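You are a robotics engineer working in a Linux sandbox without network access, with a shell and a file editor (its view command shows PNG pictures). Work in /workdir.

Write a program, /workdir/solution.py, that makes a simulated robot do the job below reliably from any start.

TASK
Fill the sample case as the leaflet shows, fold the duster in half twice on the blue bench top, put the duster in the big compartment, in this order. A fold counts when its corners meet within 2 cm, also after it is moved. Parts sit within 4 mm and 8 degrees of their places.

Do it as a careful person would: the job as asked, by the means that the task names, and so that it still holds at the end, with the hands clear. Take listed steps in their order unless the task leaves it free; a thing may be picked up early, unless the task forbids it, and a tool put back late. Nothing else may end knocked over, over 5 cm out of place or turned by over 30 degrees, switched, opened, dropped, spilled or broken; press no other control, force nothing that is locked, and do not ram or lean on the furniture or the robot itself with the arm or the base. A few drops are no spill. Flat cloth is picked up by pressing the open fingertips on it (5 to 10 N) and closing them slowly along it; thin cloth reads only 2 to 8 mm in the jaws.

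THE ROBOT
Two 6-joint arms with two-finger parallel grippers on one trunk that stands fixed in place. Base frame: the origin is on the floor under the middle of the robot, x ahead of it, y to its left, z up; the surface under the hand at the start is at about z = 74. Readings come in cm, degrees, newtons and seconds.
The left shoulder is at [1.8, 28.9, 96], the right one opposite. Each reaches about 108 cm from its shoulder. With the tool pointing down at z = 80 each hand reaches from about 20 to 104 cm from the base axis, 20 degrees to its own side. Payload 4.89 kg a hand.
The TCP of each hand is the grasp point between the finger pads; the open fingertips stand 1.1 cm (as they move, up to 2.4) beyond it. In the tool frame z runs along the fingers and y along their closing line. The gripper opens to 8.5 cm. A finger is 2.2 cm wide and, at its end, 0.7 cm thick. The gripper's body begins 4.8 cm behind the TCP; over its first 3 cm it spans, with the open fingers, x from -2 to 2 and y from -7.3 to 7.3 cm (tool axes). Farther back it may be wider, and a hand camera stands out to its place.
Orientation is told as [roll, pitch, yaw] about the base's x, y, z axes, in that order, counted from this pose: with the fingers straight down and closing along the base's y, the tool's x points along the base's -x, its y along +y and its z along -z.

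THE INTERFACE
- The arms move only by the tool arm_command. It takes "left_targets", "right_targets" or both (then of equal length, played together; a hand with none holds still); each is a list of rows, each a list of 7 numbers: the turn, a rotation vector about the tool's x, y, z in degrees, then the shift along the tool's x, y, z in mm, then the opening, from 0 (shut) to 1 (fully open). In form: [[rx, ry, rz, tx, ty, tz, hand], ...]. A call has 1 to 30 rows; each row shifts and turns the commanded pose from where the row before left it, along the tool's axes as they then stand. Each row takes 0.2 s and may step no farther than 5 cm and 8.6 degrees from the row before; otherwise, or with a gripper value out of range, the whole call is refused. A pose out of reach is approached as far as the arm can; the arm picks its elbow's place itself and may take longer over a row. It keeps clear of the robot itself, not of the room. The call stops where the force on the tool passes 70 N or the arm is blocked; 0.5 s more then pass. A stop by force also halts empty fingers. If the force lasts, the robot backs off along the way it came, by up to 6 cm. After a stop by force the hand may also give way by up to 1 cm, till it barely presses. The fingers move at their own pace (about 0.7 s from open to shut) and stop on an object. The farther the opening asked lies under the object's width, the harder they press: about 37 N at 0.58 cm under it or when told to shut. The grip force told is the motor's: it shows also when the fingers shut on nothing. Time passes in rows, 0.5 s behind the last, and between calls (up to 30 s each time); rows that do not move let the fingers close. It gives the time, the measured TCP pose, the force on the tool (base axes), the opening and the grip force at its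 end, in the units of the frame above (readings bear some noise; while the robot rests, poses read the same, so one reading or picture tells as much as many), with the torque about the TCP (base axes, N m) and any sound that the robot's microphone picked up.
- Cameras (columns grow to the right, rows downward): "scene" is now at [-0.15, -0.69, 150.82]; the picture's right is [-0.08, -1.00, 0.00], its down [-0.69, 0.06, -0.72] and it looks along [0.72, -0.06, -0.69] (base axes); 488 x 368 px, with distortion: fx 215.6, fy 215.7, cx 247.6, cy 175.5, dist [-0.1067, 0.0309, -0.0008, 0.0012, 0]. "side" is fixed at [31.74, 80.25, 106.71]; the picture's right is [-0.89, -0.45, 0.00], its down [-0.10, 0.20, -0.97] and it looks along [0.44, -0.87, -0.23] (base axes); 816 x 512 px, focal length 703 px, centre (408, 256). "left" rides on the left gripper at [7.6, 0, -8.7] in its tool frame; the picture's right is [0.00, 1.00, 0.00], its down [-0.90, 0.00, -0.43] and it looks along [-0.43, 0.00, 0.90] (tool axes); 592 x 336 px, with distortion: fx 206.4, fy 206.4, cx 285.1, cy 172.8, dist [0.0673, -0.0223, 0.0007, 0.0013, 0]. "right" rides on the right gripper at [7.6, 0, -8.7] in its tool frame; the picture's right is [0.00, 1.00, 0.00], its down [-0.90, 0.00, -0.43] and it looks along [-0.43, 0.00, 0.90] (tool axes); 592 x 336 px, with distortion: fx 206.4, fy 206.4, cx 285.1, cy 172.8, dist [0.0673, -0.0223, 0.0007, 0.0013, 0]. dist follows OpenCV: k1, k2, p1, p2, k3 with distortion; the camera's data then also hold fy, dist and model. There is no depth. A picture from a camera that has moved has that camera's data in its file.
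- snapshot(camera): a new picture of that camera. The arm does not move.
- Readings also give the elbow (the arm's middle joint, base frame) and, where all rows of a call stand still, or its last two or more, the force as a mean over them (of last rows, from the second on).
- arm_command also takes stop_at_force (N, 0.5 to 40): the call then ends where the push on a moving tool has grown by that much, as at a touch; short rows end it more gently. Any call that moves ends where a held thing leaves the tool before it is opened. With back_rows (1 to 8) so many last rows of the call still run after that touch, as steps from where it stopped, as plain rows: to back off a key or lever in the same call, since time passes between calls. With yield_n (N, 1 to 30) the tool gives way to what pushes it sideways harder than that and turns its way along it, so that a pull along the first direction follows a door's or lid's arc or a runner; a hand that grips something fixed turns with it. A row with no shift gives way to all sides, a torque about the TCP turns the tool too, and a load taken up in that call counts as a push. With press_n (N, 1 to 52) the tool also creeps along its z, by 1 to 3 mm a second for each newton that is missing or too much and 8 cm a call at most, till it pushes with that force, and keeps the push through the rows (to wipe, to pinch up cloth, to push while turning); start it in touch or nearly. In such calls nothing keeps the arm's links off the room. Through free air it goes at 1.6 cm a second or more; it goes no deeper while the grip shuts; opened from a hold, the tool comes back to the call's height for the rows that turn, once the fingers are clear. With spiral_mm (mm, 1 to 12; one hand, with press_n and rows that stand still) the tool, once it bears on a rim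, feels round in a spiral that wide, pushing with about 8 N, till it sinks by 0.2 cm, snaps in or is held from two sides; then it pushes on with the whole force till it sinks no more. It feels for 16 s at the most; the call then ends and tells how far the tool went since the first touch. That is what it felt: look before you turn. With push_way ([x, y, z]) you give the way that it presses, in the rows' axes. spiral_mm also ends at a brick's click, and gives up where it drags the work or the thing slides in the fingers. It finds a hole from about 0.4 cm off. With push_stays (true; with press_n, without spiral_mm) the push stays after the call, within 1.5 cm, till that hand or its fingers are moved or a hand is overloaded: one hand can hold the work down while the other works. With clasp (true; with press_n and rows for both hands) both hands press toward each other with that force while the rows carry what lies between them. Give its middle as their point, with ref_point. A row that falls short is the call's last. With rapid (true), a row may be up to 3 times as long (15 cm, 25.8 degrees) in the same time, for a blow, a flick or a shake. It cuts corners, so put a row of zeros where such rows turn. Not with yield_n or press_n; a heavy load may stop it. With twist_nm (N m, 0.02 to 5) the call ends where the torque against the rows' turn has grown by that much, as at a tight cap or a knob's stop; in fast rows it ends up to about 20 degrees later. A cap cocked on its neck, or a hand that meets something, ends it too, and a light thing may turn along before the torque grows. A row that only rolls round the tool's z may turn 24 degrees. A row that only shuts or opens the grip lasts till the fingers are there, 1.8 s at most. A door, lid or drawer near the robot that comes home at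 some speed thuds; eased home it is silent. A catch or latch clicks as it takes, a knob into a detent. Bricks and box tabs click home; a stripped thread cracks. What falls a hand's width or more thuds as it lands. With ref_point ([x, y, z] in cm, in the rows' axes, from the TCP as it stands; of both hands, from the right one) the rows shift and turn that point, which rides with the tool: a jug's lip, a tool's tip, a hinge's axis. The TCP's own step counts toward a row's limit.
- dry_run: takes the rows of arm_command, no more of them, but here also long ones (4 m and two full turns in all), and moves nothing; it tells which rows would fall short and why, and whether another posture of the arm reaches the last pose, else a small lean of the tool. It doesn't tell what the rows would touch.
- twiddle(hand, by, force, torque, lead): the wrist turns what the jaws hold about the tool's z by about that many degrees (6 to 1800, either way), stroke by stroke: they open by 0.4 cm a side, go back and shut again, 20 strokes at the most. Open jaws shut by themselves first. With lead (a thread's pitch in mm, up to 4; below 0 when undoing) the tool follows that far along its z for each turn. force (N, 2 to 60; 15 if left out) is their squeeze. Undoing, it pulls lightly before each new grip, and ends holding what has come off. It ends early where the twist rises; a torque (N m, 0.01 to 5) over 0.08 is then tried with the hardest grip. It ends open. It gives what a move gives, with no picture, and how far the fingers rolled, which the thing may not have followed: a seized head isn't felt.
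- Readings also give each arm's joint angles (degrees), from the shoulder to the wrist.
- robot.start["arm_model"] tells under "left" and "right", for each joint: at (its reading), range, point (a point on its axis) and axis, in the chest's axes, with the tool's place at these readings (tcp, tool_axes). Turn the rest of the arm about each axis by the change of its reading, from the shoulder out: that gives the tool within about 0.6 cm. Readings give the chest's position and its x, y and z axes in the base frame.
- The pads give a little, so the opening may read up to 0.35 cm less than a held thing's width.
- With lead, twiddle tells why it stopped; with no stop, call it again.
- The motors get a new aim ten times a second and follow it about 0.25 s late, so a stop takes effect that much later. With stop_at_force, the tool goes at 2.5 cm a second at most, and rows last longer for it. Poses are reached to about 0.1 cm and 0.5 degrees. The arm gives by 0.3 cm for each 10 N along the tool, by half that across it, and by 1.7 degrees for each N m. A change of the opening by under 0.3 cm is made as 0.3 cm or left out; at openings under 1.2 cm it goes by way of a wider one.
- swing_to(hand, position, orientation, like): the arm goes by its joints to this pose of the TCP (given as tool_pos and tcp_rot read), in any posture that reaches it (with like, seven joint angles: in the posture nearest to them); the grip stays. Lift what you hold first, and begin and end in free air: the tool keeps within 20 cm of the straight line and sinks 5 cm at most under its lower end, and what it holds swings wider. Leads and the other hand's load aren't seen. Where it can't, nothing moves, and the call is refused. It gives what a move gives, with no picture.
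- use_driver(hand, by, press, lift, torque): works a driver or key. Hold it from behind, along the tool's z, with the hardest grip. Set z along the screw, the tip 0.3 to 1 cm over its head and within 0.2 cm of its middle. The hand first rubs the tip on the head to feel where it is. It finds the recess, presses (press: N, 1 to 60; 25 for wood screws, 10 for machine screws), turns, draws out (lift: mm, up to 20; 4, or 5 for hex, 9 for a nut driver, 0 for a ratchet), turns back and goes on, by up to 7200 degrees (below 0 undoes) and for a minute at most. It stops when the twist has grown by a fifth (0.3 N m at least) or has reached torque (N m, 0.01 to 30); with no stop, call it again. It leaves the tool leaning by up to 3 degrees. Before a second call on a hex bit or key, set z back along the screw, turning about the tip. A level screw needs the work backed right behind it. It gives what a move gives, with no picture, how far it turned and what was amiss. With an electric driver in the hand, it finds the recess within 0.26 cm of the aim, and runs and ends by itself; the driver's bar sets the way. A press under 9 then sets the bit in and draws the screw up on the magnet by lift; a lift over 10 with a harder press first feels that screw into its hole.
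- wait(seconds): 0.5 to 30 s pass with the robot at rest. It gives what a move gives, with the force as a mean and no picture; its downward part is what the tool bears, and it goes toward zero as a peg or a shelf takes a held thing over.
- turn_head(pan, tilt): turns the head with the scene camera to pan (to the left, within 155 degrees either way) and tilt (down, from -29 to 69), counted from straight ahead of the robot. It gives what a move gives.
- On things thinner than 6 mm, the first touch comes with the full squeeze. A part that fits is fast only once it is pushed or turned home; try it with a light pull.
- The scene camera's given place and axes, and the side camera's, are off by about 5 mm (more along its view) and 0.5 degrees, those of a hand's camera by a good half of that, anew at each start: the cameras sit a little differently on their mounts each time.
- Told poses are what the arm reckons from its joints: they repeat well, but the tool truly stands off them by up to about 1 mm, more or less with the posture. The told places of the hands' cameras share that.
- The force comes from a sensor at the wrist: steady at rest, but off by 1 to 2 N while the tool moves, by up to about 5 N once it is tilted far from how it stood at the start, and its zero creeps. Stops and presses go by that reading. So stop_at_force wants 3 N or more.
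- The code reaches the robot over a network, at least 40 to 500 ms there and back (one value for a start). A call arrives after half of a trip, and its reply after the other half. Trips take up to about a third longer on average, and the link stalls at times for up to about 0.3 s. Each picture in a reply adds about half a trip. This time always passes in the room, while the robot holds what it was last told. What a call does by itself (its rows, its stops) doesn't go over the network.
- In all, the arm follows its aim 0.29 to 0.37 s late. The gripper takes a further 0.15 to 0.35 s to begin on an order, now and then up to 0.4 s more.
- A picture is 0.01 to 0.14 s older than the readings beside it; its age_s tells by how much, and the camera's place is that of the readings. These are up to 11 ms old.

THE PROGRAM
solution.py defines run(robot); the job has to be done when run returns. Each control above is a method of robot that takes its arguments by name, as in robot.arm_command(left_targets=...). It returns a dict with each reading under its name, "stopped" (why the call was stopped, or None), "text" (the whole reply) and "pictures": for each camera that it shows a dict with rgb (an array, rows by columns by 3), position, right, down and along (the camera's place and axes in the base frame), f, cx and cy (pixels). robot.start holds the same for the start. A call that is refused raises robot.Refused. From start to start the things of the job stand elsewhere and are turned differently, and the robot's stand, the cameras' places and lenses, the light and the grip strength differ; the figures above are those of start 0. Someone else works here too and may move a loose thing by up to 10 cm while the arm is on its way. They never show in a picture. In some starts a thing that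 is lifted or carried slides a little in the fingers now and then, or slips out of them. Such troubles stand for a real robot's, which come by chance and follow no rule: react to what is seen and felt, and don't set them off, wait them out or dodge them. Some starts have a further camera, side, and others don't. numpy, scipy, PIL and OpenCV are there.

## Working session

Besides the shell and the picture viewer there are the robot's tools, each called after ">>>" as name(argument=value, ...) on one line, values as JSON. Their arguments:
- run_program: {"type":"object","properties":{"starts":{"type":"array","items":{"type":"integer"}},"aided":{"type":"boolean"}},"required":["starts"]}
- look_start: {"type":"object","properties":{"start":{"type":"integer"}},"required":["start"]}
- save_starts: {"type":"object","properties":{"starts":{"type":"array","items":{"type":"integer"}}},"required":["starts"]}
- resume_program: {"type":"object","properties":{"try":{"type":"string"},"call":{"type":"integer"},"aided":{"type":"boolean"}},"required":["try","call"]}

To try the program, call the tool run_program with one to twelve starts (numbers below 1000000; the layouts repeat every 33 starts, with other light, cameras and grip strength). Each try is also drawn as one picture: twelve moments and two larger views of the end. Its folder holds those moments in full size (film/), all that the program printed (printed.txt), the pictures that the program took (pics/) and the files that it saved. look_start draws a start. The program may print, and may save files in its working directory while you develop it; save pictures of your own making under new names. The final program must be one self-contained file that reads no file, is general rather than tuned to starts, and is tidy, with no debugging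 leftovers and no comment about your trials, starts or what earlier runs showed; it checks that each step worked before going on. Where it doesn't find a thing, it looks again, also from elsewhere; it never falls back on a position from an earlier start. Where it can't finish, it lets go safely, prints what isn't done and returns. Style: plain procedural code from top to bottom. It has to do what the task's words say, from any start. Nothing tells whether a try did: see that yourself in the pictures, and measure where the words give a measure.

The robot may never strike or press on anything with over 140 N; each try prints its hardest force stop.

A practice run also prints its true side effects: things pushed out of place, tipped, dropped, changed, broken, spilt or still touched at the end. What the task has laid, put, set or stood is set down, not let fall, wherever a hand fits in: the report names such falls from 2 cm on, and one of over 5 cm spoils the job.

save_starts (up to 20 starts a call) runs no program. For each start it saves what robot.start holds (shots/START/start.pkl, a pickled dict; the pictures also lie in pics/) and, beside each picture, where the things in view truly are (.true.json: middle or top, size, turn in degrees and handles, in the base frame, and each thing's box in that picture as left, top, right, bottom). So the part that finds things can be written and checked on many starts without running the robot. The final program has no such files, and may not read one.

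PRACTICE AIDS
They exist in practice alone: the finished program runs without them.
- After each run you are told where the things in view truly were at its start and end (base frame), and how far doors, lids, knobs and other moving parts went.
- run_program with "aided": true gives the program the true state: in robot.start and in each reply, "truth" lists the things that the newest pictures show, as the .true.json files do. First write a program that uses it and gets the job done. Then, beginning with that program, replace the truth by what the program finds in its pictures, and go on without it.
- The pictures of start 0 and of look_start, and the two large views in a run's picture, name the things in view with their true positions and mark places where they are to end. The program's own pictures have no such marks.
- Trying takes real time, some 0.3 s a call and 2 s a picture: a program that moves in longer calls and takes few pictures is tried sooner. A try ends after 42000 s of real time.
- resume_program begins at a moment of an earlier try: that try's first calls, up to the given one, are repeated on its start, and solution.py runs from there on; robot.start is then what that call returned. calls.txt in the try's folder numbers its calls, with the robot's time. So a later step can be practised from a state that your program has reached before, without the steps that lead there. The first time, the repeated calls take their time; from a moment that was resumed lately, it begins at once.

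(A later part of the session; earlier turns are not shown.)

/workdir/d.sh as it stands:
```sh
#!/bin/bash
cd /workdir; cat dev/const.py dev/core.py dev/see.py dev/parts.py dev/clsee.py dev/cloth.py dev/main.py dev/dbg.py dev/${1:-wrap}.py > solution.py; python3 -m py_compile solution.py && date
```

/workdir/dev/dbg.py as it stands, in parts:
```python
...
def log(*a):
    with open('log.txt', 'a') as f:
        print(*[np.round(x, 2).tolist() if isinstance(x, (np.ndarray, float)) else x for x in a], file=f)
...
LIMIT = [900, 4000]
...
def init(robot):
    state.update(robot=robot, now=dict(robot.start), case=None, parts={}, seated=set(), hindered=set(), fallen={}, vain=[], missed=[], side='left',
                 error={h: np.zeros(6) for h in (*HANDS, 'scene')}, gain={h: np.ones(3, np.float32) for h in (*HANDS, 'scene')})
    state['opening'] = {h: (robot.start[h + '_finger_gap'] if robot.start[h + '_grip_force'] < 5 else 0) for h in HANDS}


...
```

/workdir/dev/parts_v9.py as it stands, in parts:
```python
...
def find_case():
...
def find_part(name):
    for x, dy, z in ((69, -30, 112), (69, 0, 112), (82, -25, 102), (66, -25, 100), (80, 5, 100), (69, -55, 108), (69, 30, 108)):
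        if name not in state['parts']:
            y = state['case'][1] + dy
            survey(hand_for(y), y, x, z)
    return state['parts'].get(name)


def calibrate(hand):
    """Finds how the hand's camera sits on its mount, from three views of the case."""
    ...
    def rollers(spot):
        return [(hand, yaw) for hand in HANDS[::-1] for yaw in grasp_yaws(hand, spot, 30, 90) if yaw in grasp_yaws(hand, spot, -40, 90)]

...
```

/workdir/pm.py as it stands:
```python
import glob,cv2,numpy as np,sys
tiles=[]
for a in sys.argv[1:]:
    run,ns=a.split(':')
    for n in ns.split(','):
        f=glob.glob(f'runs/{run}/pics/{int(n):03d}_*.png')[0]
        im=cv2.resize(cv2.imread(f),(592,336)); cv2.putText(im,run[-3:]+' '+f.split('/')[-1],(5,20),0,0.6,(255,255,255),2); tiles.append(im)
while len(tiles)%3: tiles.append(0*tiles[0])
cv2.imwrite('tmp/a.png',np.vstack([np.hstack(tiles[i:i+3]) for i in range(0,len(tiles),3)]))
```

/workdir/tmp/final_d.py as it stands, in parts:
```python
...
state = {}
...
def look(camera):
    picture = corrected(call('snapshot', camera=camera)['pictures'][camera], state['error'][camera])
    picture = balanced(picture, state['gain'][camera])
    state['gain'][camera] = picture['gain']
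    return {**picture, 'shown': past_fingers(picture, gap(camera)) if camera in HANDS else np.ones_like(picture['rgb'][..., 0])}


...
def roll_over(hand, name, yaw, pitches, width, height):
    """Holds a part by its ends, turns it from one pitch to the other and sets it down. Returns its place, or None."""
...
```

View /workdir/tmp/a.png

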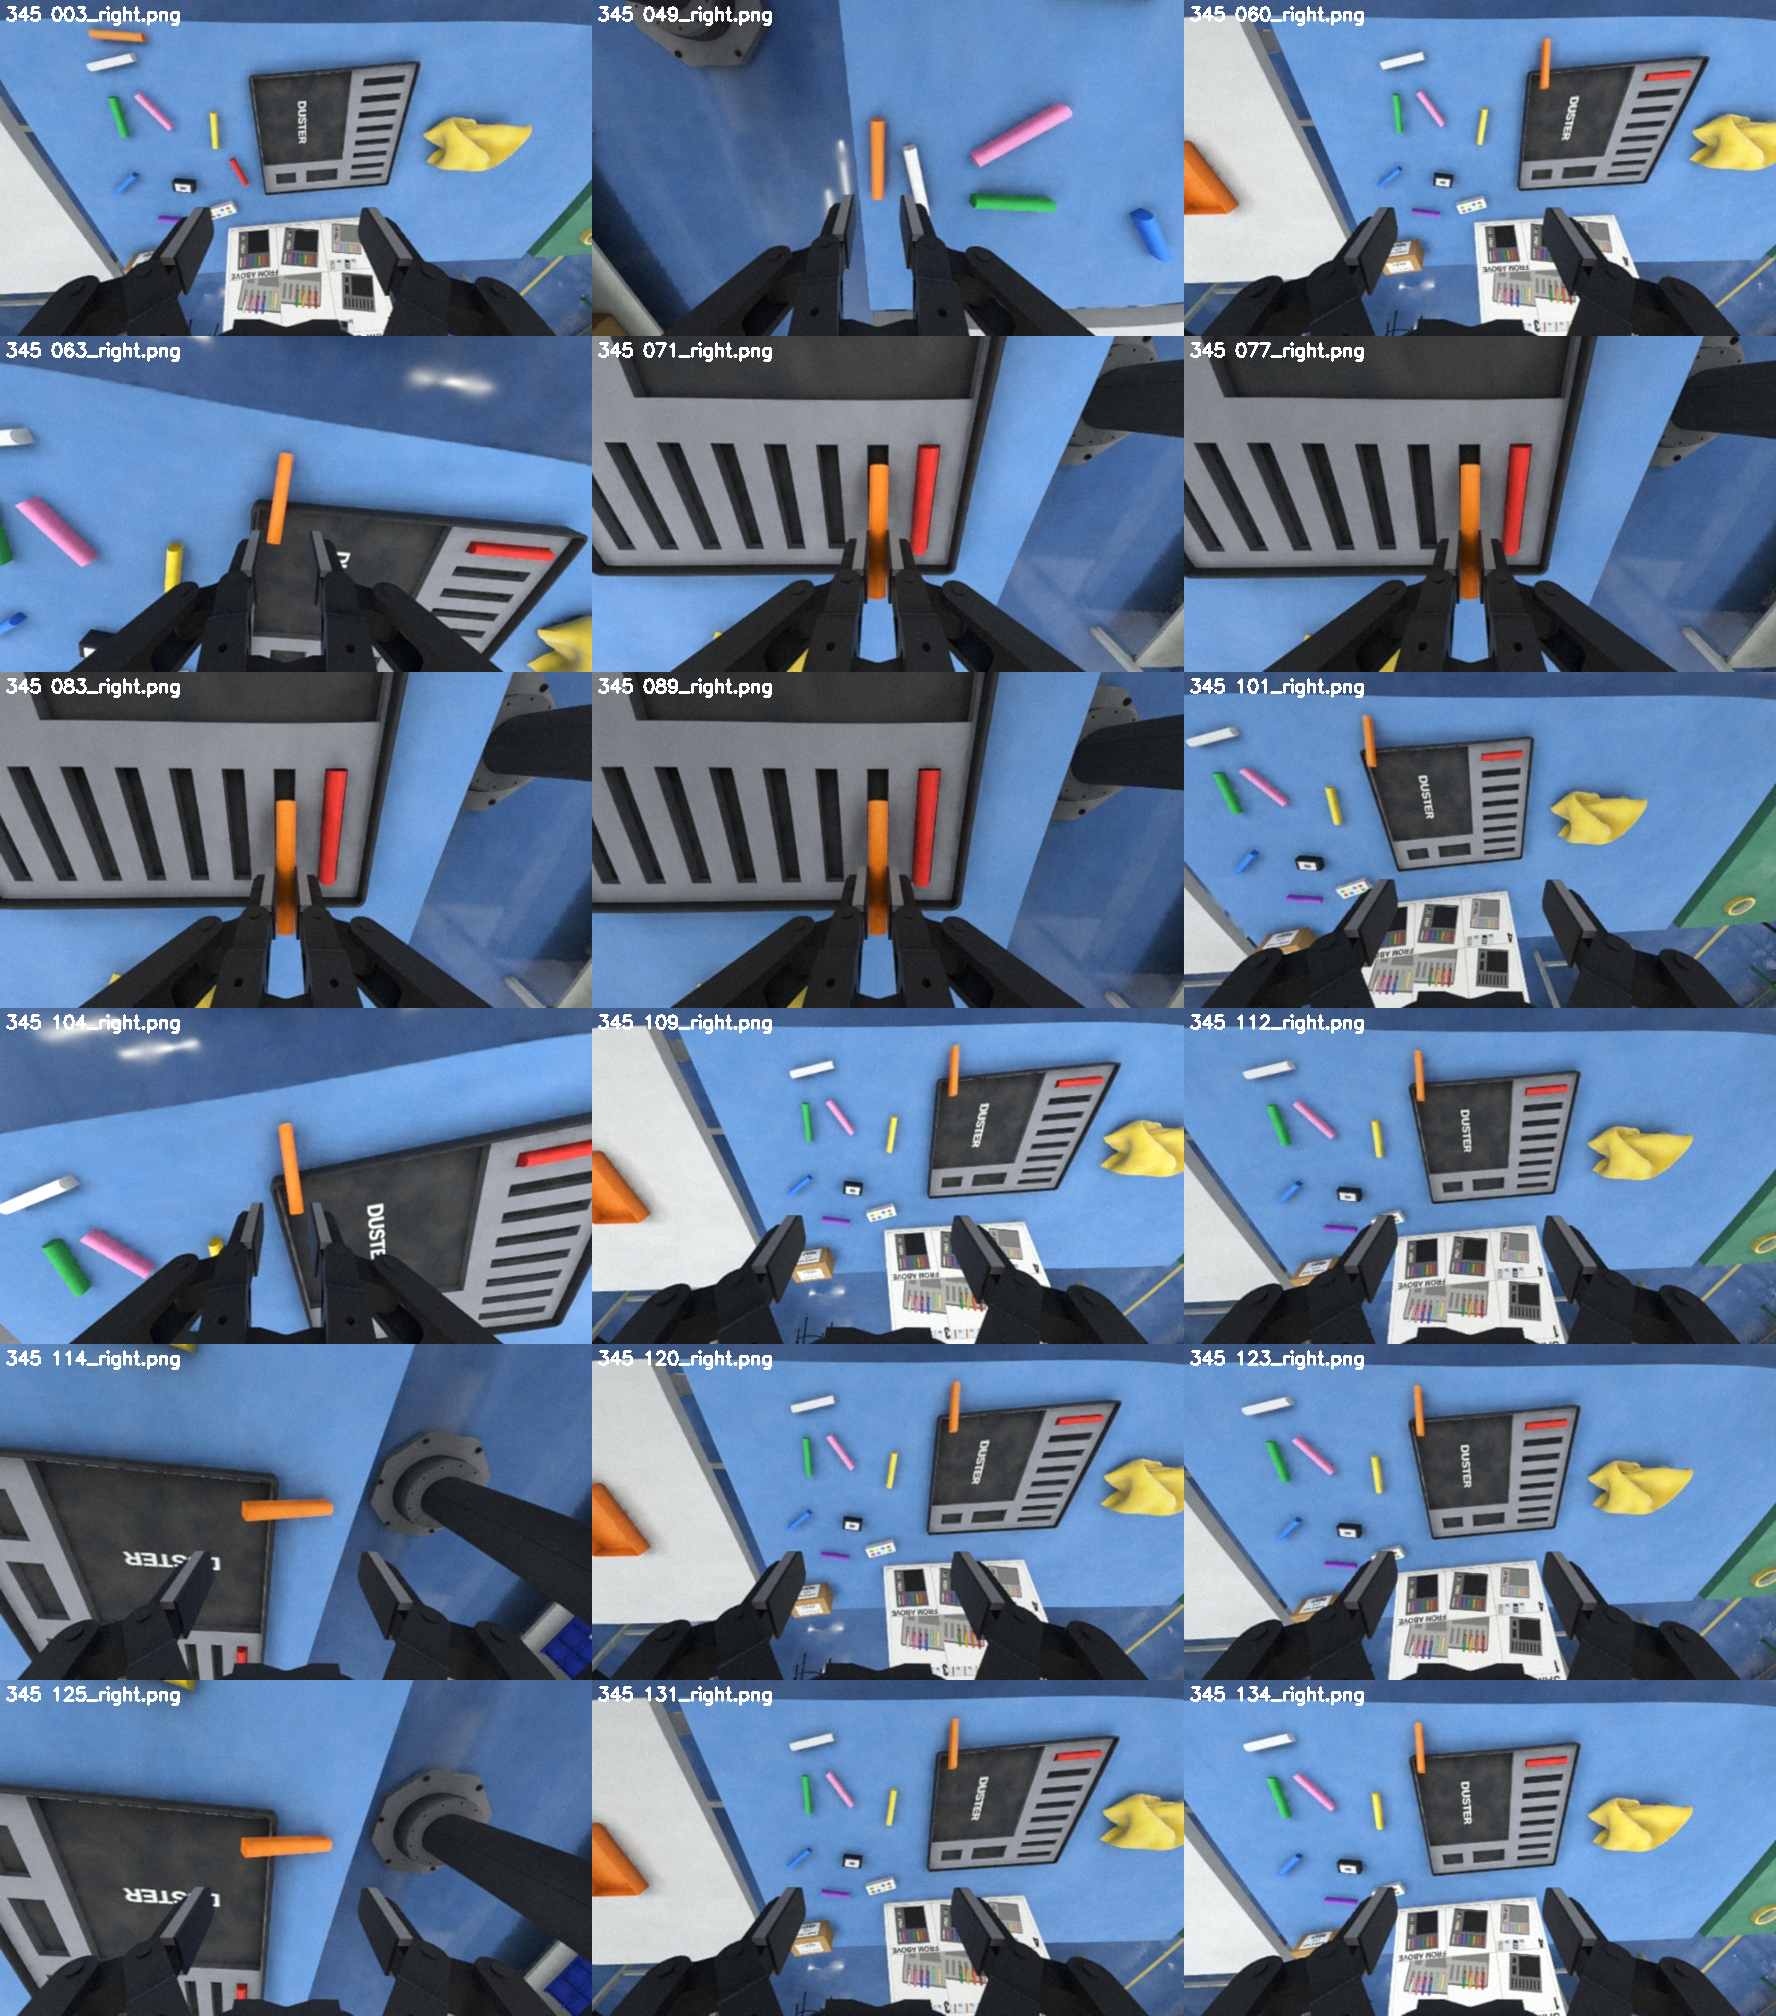

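```bash
cd /workdir && python3 pm.py 031_start345:136,144,147,157,159,169,172,186,196,198,208,211,225,235,237,247,249,263 && cp tmp/a.png tmp/b.png && python3 pm.py 031_start345:331,333,335,350,359,368,372,374,389,392,395,398,400,403,405,407,409,412
```

```text
(no output)
```

View /workdir/tmp/b.png

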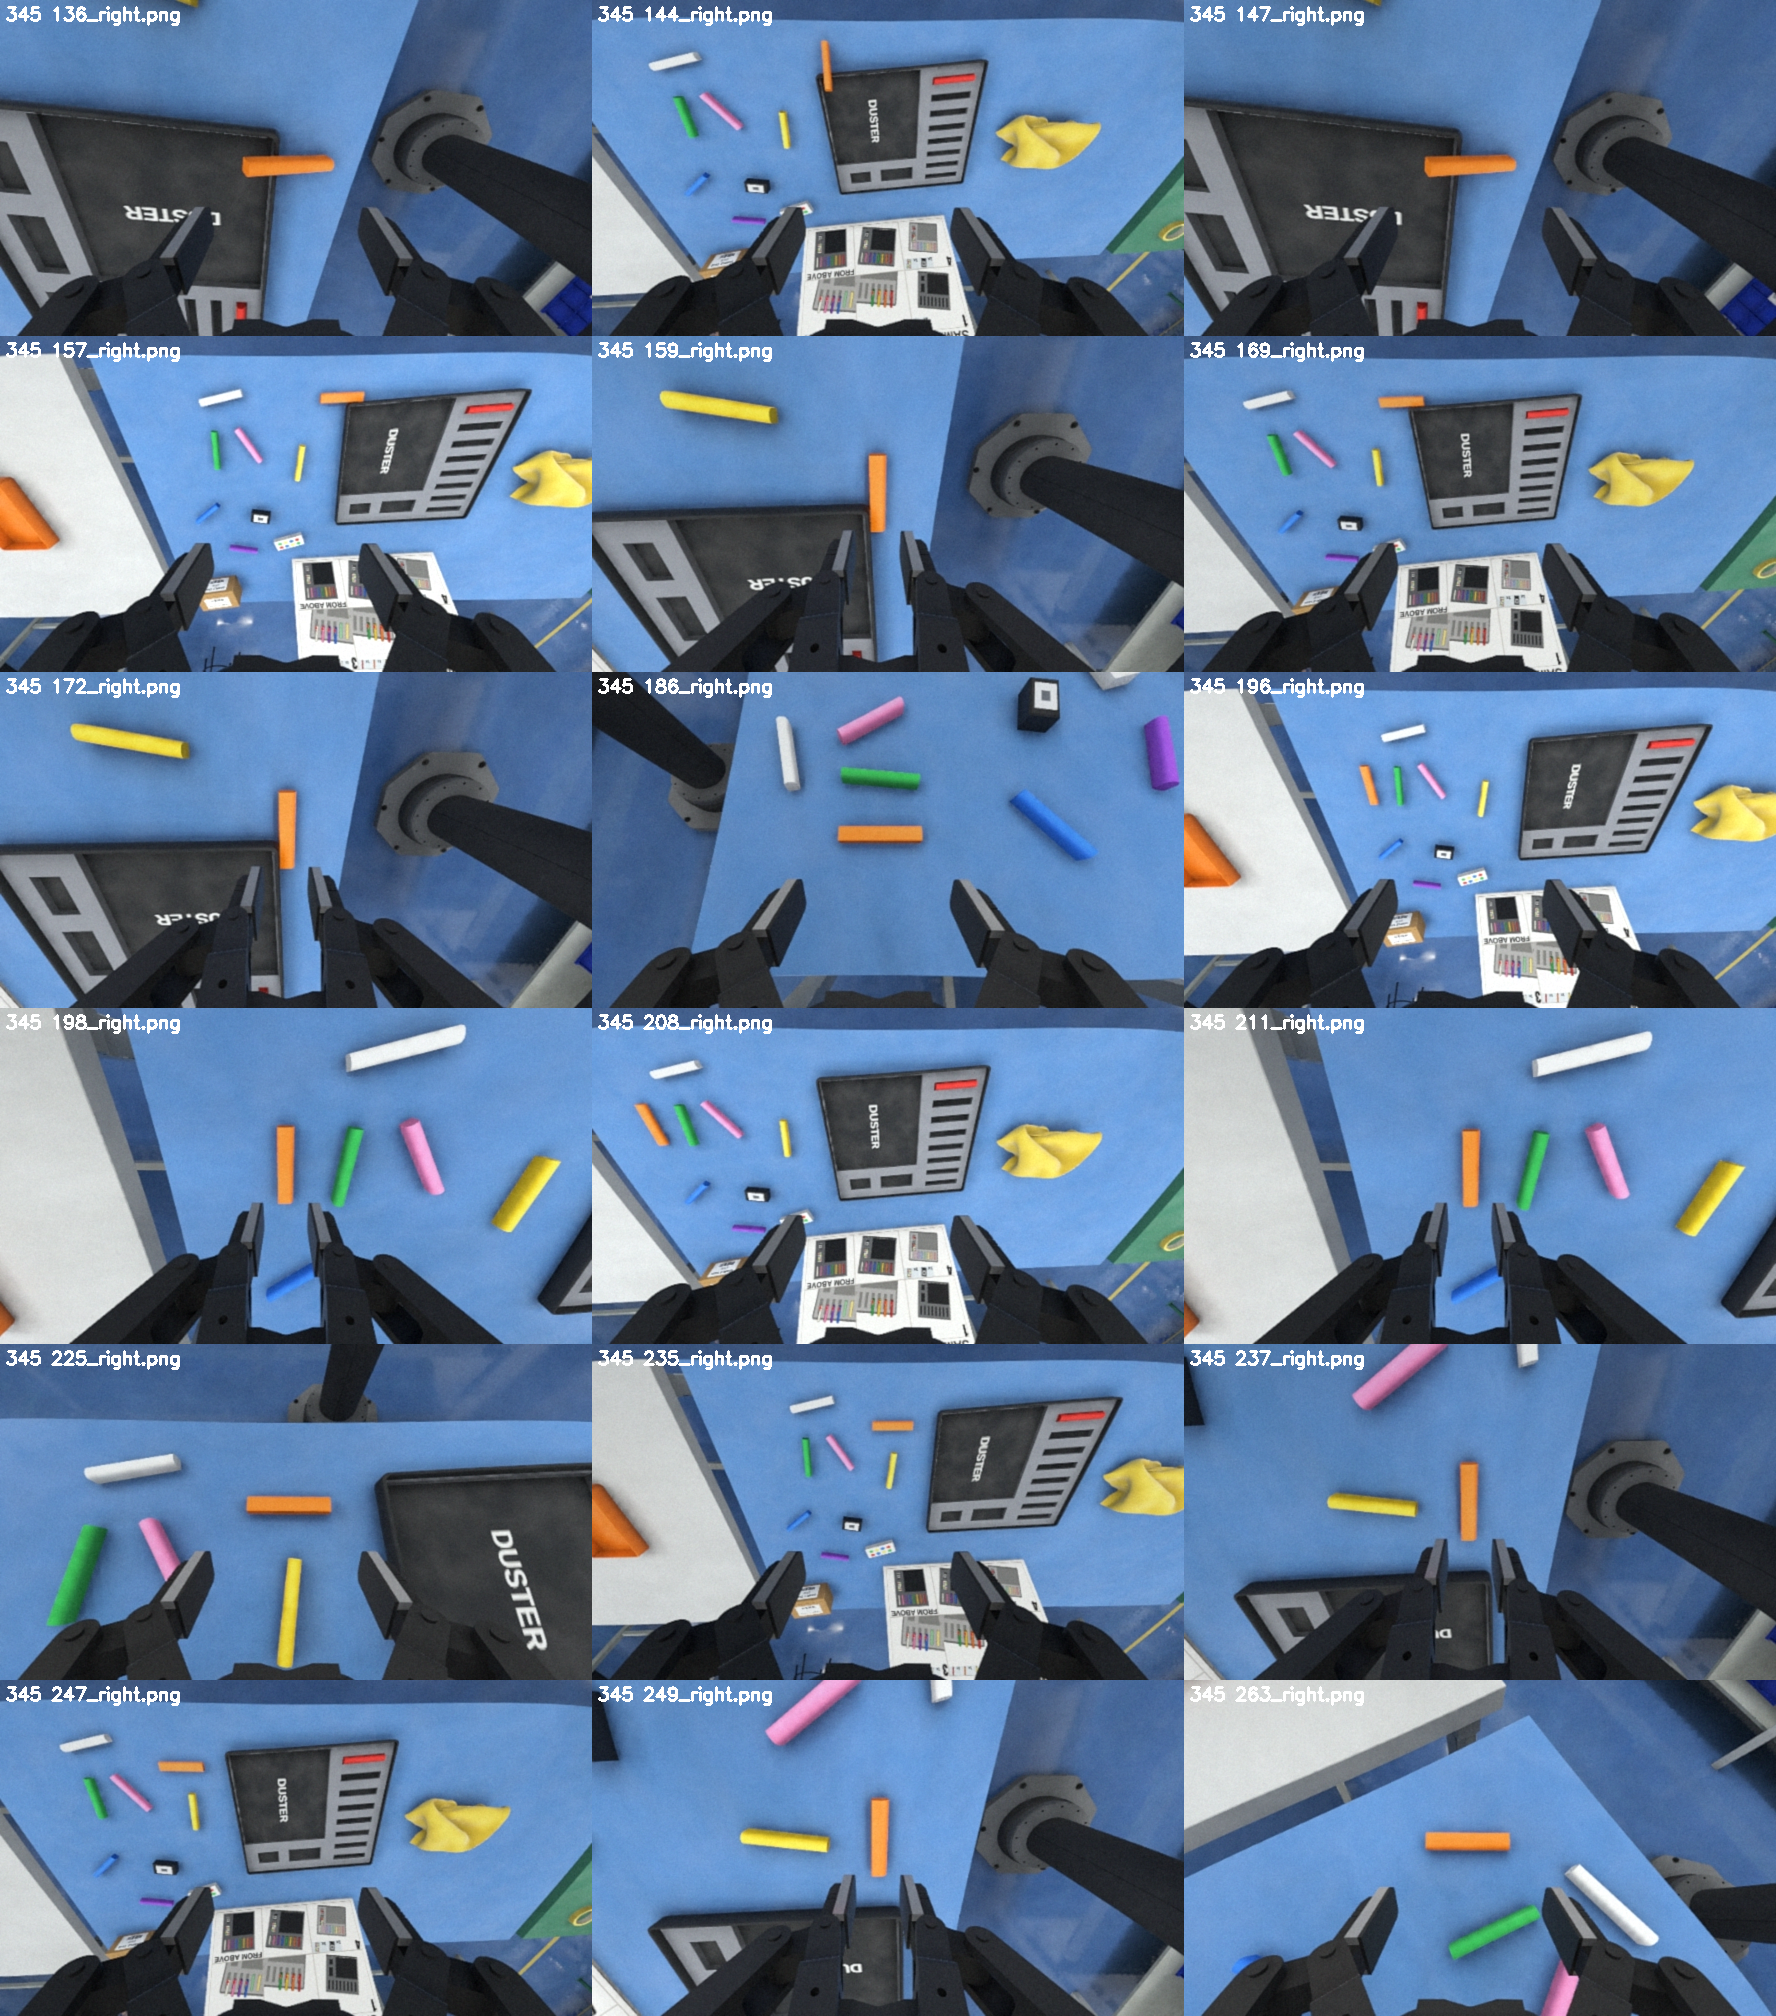

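View /workdir/tmp/a.png

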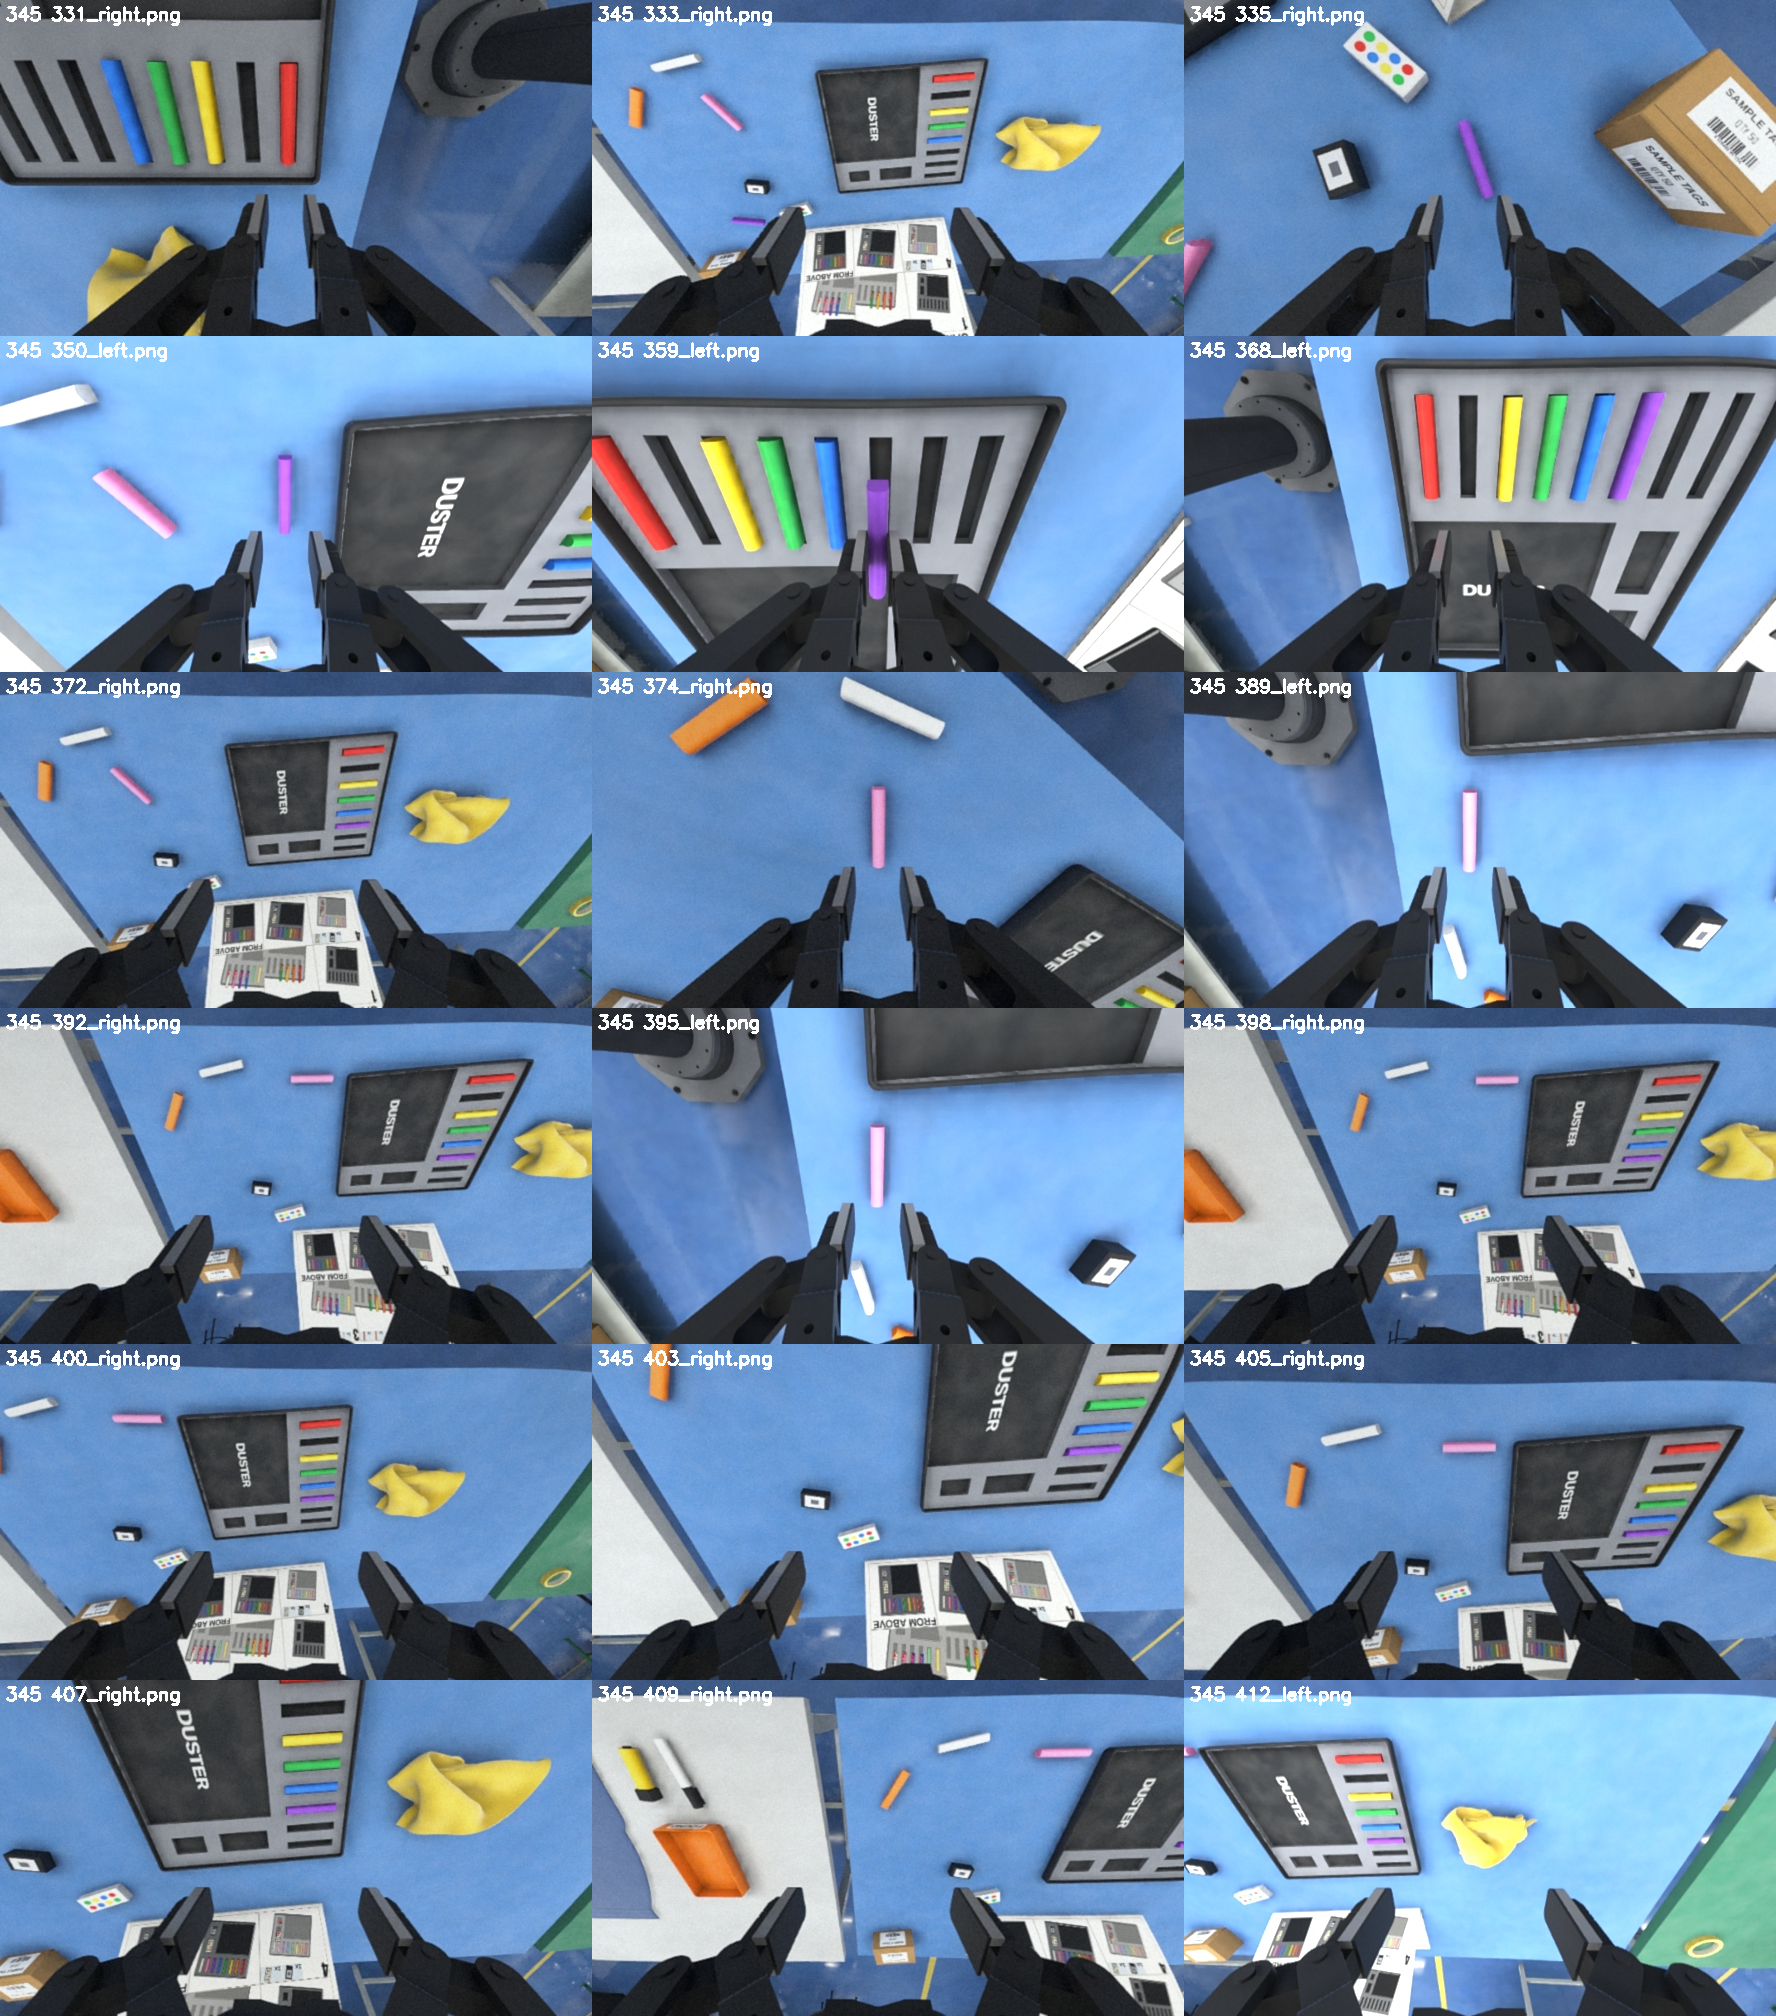

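```bash
cd /workdir && python3 pm.py 031_start345:414,418,421,424,438,441,450,452,838,848,856,865,867,870,874 && sed -n 168,200p runs/031_start345/calls.txt | tr '\n' ';'; cat runs/031_start345/pics/186_right.json; grep -n -A22 "def roll_over" dev/parts.py; grep -n -A45 "^def take" dev/parts.py
```

```text
168 288.3 s arm_command;169 289.5 s arm_command;170 291.1 s arm_command;171 292.7 s arm_command;172 293.7 s arm_command;173 297.2 s arm_command;174 297.4 s snapshot;175 302.1 s arm_command;176 302.2 s snapshot;177 303.7 s arm_command;178 305.7 s arm_command;179 307.2 s arm_command;180 308.2 s arm_command;181 309.8 s arm_command;182 310.8 s arm_command;183 314.2 s arm_command;184 315.9 s arm_command;185 317.8 s arm_command;186 319.2 s arm_command;187 320.2 s arm_command;188 324.0 s arm_command;189 324.2 s snapshot;190 325.6 s arm_command;191 327.6 s arm_command;192 329.2 s arm_command;193 330.2 s arm_command;194 332.2 s arm_command;195 333.6 s arm_command;196 334.6 s arm_command;197 337.1 s arm_command;198 337.2 s snapshot;199 342.0 s arm_command;200 342.1 s snapshot;{"position": [73.98, -53.86, 93.96], "right": [1.0, 0.0032, -0.0034], "down": [0.0022, -0.9671, -0.2546], "along": [-0.0041, 0.2545, -0.9671], "f": 206.4, "cx": 285.1, "cy": 172.8, "fy": 206.4, "dist": [0.0673, -0.0223, 0.0007, 0.0013, 0], "model": "radial", "age_s": 0.118}259:def roll_over(hand, name, yaw, pitches, width, height):
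260-    """Holds a part by its ends, turns it from one pitch to the other and sets it down. Returns its place, or None."""
261-    hold = take(hand, name, state['parts'][name], yaw, pitches[0], rise=max(height / 2 - 0.7, 0.15))
262-    if hold is None:
263-        return None
264-    middle = held_part(hand, hold) + [0, 0, height / 2, 0, 0]
265-    hold = hold_of(where(hand), middle)
266-    rolled = middle + [0, 0, min(width - height, 0) / 2, 0, pitches[1] - pitches[0]]
267-    clear = middle[2] + (np.hypot(width, height) - height) / 2 + 0.85
268-    go(hand, *(shifted(holding(hold, part), dz=clear - part[2]) for part in (middle, rolled)))
269-    go(hand, holding(hold, rolled), step=0.25, stop_at_force=3.5)
270-    let_go(hand, JAWS)
271-    return np.array([*middle[:2], BENCH, middle[3] + 90, 0.0])
272-
273-
274-def set_upright(name):
275-    """Rolls a stick that lies on its side back onto its base, trying both ways."""
276-    pitches, part = (-40, 30), find_part(name)
277-    if part is None or not relay(name, part, lambda spot: rollers(spot, pitches), (7.0, 4.5)):
278-        return
279-    hand, yaw = rollers(state['parts'][name], pitches)[0]
280-    for way in (1, -1):
281-        part = roll_over(hand, name, yaw, pitches[::way], SIZE[name][2], SIZE[name][0])
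137:def take(hand, name, part, yaw, pitch, roll=0, rise=0.15):
138-    """Looks at the part from close by, feels for the surface beside it and grips it. Returns the hold, or None."""
139-    fallen = state['fallen'].get(name)
140-    (width, length, _), doubt = fallen or SIZE[name], 1.2 if fallen else 0.0
141-    twist = np.radians(abs(wrap(yaw - part[3], 180)))
142-    across_jaws = length if twist > 1 else width
143-    opening = min(JAWS, doubt + (length + 1.2 if twist > 1 else width / np.cos(twist) + 2.2 * np.tan(twist) + 1.6))
144-    park(OTHER[hand])
145-    travel(hand, drawn_back(tips_at(part, part[2], yaw, opening, pitch, roll), 14 if fallen else 9), opening=opening)
146-    seen = sight(look(hand), name)
147-    log('   seen', seen, 'for', part, state['fallen'])
148-    state['parts'].pop(name, None)
149-    if seen is None:
150-        state['vain'].append(part[:2])
151-        return None
152-    turn = wrap(seen[3] - part[3], 180)
153-    if np.linalg.norm(seen[:2] - part[:2]) > 2.0 or abs(turn) > 12 or state['fallen'].get(name) != fallen:
154-        state['parts'][name] = seen
155-        return None
156-    q = tips_at(seen, seen[2], yaw + turn, opening, pitch, roll)
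157-    go(hand, drawn_back(q, 3.5))
158-    go(hand, drawn_back(q, 0.5), stop_at_force=4)
159-    if where(hand)[2] < q[2] + 0.7:
160-        go(hand, shifted(q, dz=-1.1), step=0.25, stop_at_force=3.5)
161-    above = where(hand)[2] - q[2]
162-    log('   touch', above)
163-    if above > (0.45 if seen[2] == BENCH else 1.0):
164-        state['hindered'].add(name)
165-        go(hand, drawn_back(where(hand), 5))
166-        return None
167-    q = shifted(q, dz=above + rise + finger_length(across_jaws) - finger_length(opening))
168-    go(hand, q)
169-    jaws([hand], 0.0)
170-    log('   gap', gap(hand))
171-    if not -0.35 - doubt < gap(hand) - across_jaws < doubt + (0.6 if twist < 0.1 else 1.5):
172-        let_go(hand, opening)
173-        return None
174-    return hold_of(where(hand), np.array([*seen[:2], seen[2] + above, q[3], 0.0]))
175-
176-
177-def let_go(hand, opening):
178-    jaws([hand], min(opening, JAWS))
179-    go(hand, shifted(where(hand), dz=3))
180-
181-
182-def carry(hand, hold, part):
```

View /workdir/tmp/a.png

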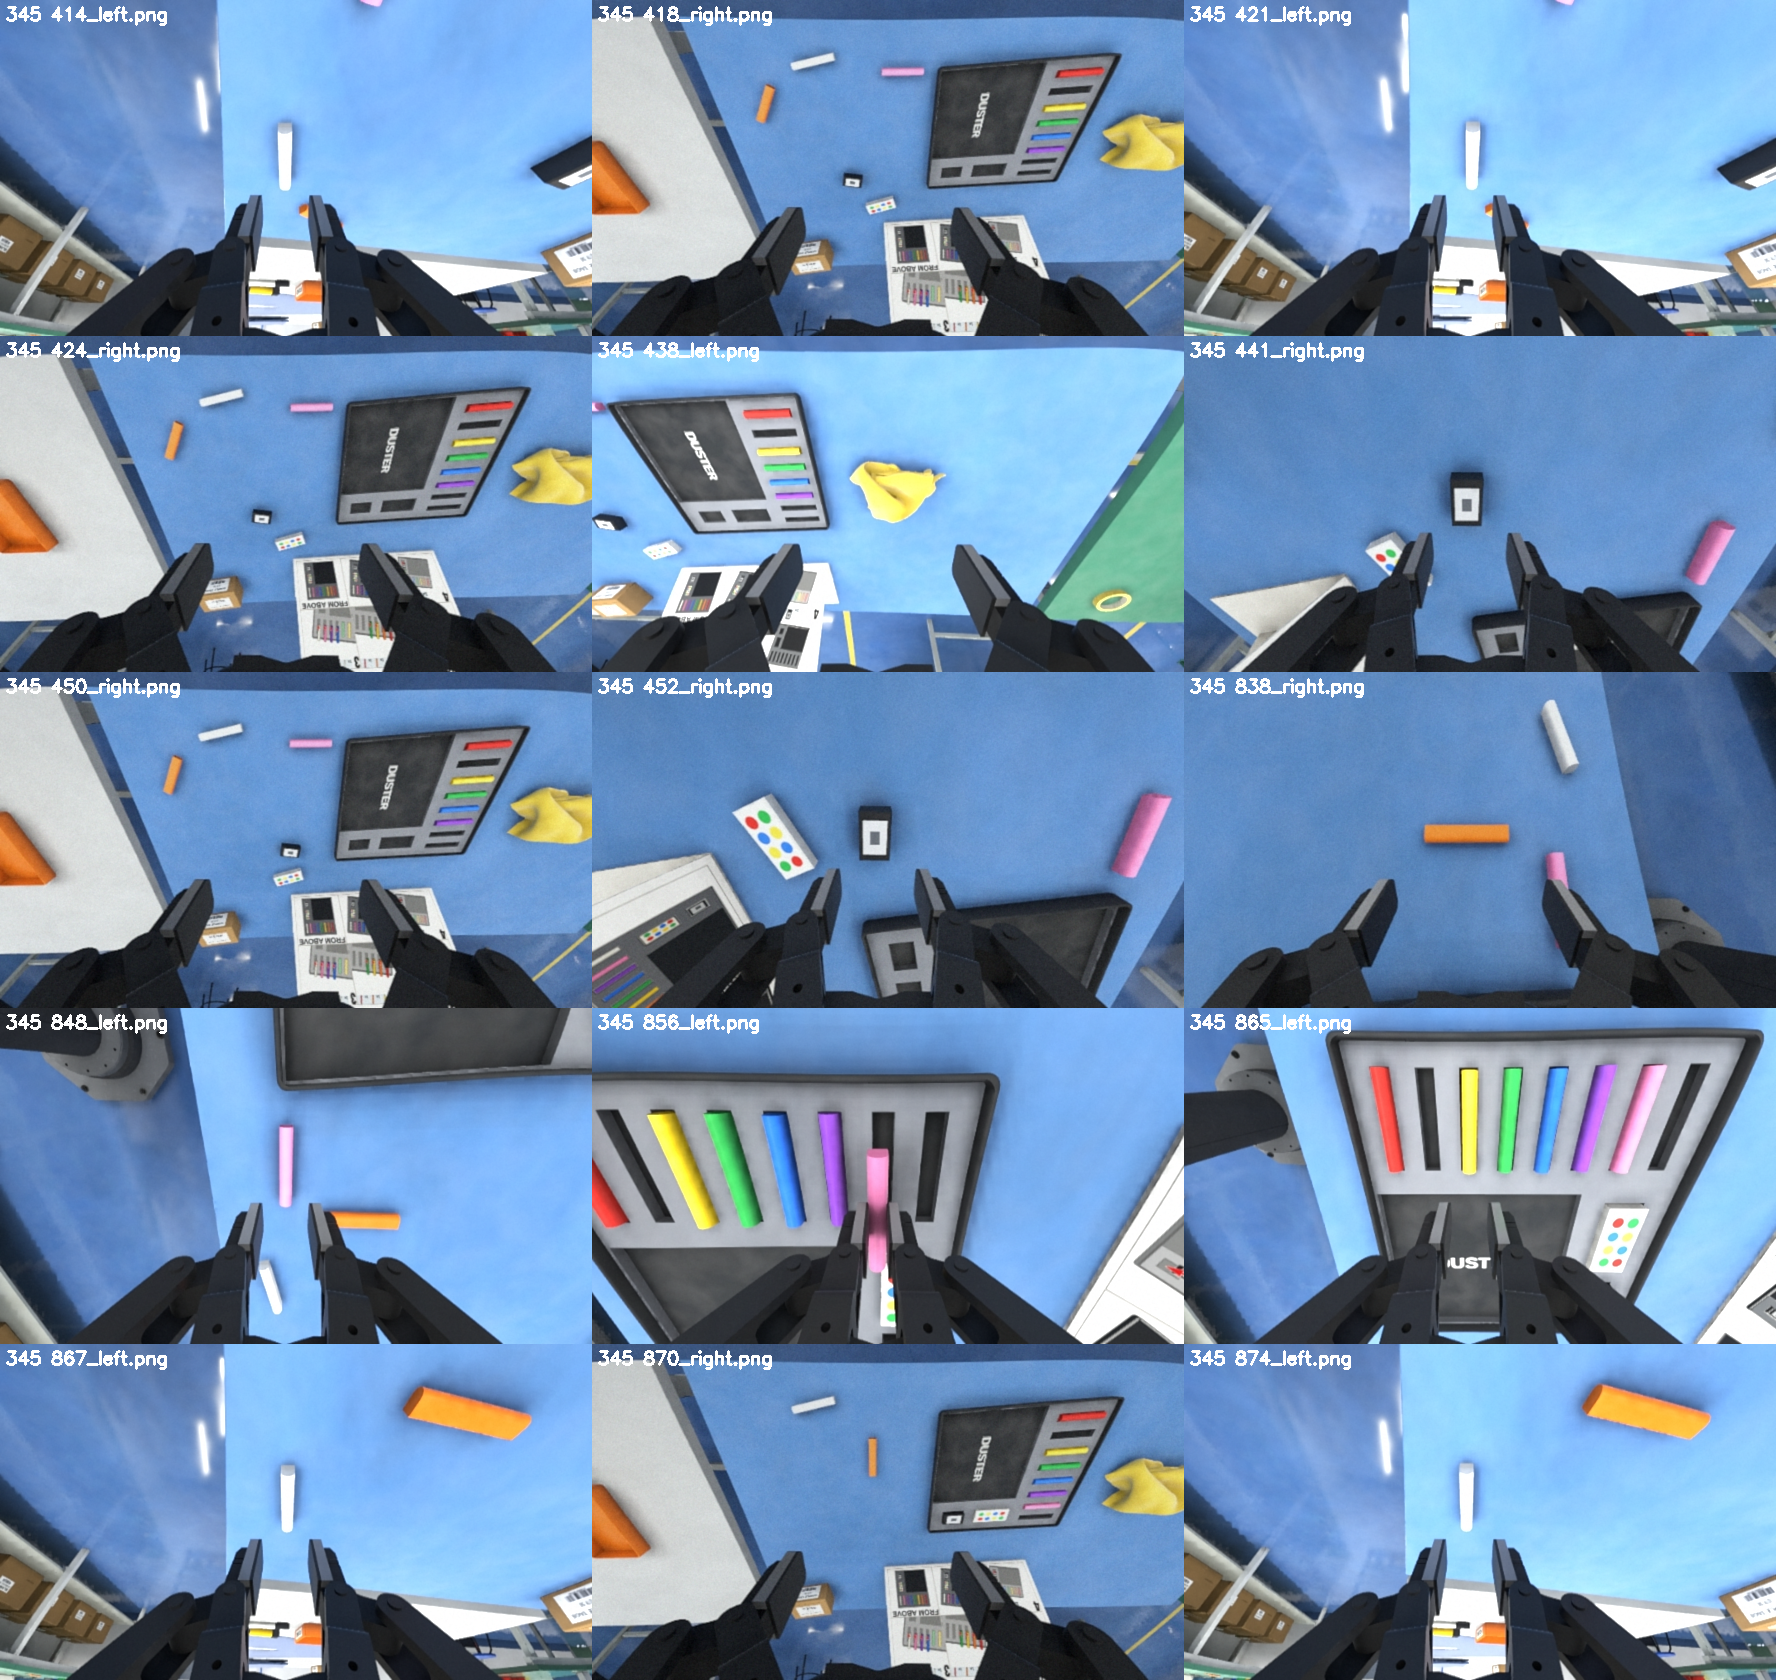

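```bash
cd /workdir && grep -n -A32 "def set_upright" dev/parts_v9.py; cat > dev/wrap7.py <<'EOF'

def fit(outline, folds): pass
def tell():
    for t in state['now'].get('truth') or []:
        if 'neon' in t['name'] and t.get('middle', [0, 0, 0])[2] < 74.7: log('   TRUE', {k: v for k, v in t.items() if k not in ('box', 'name')})
def run(robot):
    LIMIT[:] = (robot.start['time_s'] + 110, 900)
    init(robot)
    state['seated'] = {'red'}
    try:
        find_case()
        calibrate('right')
        part = find_part('orange'); tell()
        pitches = (-40, 30)
        hand, yaw = rollers(part, pitches)[0]
        log('roll', hand, yaw, part)
        for way in (1, -1):
            state['parts']['orange'] = part
            log('result', roll_over(hand, 'orange', yaw, pitches[::way], 1.5, 1.2)); look(hand); tell()
    except OutOfTime:
        log('out of time')
EOF
./d.sh wrap7
```

```text
238:def set_upright(name):
239-    """Rolls a stick that lies on its side back onto its base, holding it by its ends."""
240-    def rollers(spot):
241-        return [(hand, yaw) for hand in HANDS[::-1] for yaw in grasp_yaws(hand, spot, 30, 90) if yaw in grasp_yaws(hand, spot, -40, 90)]
242-
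243-    part = find_part(name)
244-    if part is None or not relay(name, part, rollers, (7.0, 4.5)):
245-        return
246-    hand, yaw = rollers(state['parts'][name])[0]
247-    for first, last in ((-40, 30), (30, -40)):
248-        hold = take(hand, name, state['parts'][name], yaw, first)
249-        if hold is None:
250-            return
251-        middle = held_part(hand, hold) + [0, 0, 0.6, 0, 0]
252-        hold = hold_of(where(hand), middle)
253-        rolled = middle + [0, 0, 0, 0, last - first]
254-        go(hand, holding(hold, middle + [0, 0, 1.2, 0, 0]), holding(hold, rolled + [0, 0, 1.2, 0, 0]))
255-        go(hand, holding(hold, rolled), step=0.25, stop_at_force=3.5)
256-        let_go(hand, JAWS)
257-        part = np.array([*middle[:2], BENCH, yaw + 90, 0.0])
258-        yaws = grasp_yaws(hand, part, 0)
259-        if not yaws or take(hand, name, part, yaws[0], 0) is None:
260-            return
261-        state['parts'][name] = np.array([*where(hand)[:2], BENCH, where(hand)[3], 0.0])
262-        upright = gap(hand) < ON_ITS_SIDE
263-        let_go(hand, 3.0)
264-        if upright:
265-            return
266-
267-
268-def dipped(goal, name, dip, inset, z, aside):
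269-    """The part's pose with one end low at the height z, that end lying inset from its place in the pocket."""
270-    end = -np.sign(dip) * SIZE[name][1] / 2
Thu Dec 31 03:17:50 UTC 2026
```

>>> resume_program(try="031_start345", call=188, aided=true)

```text
start 345: the program ran to its end; ended at 365 s after 28 calls; force stops 1, the hardest at 70 N; side effects: none; picture: runs/032_start345/film.png
truly, at the start (base frame, cm): sample case middle [79.5, 2.5, 75.1], turned 4.0 degrees; neon sample middle [88.2, -19.2, 74.8], turned 110.0 degrees; neon sample middle [60.3, -36.0, 74.8], turned -3.0 degrees; neon sample middle [77.2, -23.3, 74.8], turned -96.0 degrees; neon sample middle [74.2, -41.6, 74.8], turned -96.0 degrees; neon sample middle [90.5, -46.7, 74.8], turned -141.0 degrees; neon sample middle [103.3, -38.8, 74.8], turned -12.0 degrees; neon sample middle [73.2, -34.4, 74.8], turned 122.0 degrees; neon sample middle [64.3, -38.7, 74.8], turned -168.0 degrees; remote middle [100.5, -25.6, 74.8], turned 18.0 degrees; battery pack middle [91.4, -33.1, 75.1], turned 170.0 degrees; duster middle [80.0, 35.2, 76.6], its own corners [[77.6, 45.2, 76.2], [82.0, 38.6, 74.1], [87.0, 29.1, 74.1], [77.9, 39.1, 76.7]], 18% lying open; blue bench top top [94.0, 10.0, 74.0], turned -90.0 degrees; big compartment top [75.9, -3.8, 74.5], turned 4.0 degrees
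truly, at the end (base frame, cm): sample case middle [78.8, 2.4, 75.1], turned 3.0 degrees; neon sample middle [66.8, 12.2, 75.3], turned -177.0 degrees; neon sample middle [67.9, -23.4, 74.6], turned 180.0 degrees; neon sample middle [77.2, -23.3, 74.8], turned -96.0 degrees; neon sample middle [74.2, -41.6, 74.8], turned -96.0 degrees; neon sample middle [90.5, -46.7, 74.8], turned -141.0 degrees; neon sample middle [103.3, -38.8, 74.8], turned -12.0 degrees; neon sample middle [73.2, -34.4, 74.8], turned 122.0 degrees; neon sample middle [64.3, -38.7, 74.8], turned -168.0 degrees; remote middle [100.5, -25.6, 74.8], turned 18.0 degrees; battery pack middle [91.4, -33.1, 75.1], turned 170.0 degrees; duster middle [80.0, 35.2, 76.6], its own corners [[77.6, 45.2, 76.2], [82.0, 38.6, 74.1], [87.0, 29.1, 74.1], [77.9, 39.1, 76.7]], 18% lying open; blue bench top top [94.0, 10.0, 74.0], turned -90.0 degrees; big compartment top [75.2, -3.8, 74.5], turned 3.0 degrees
```

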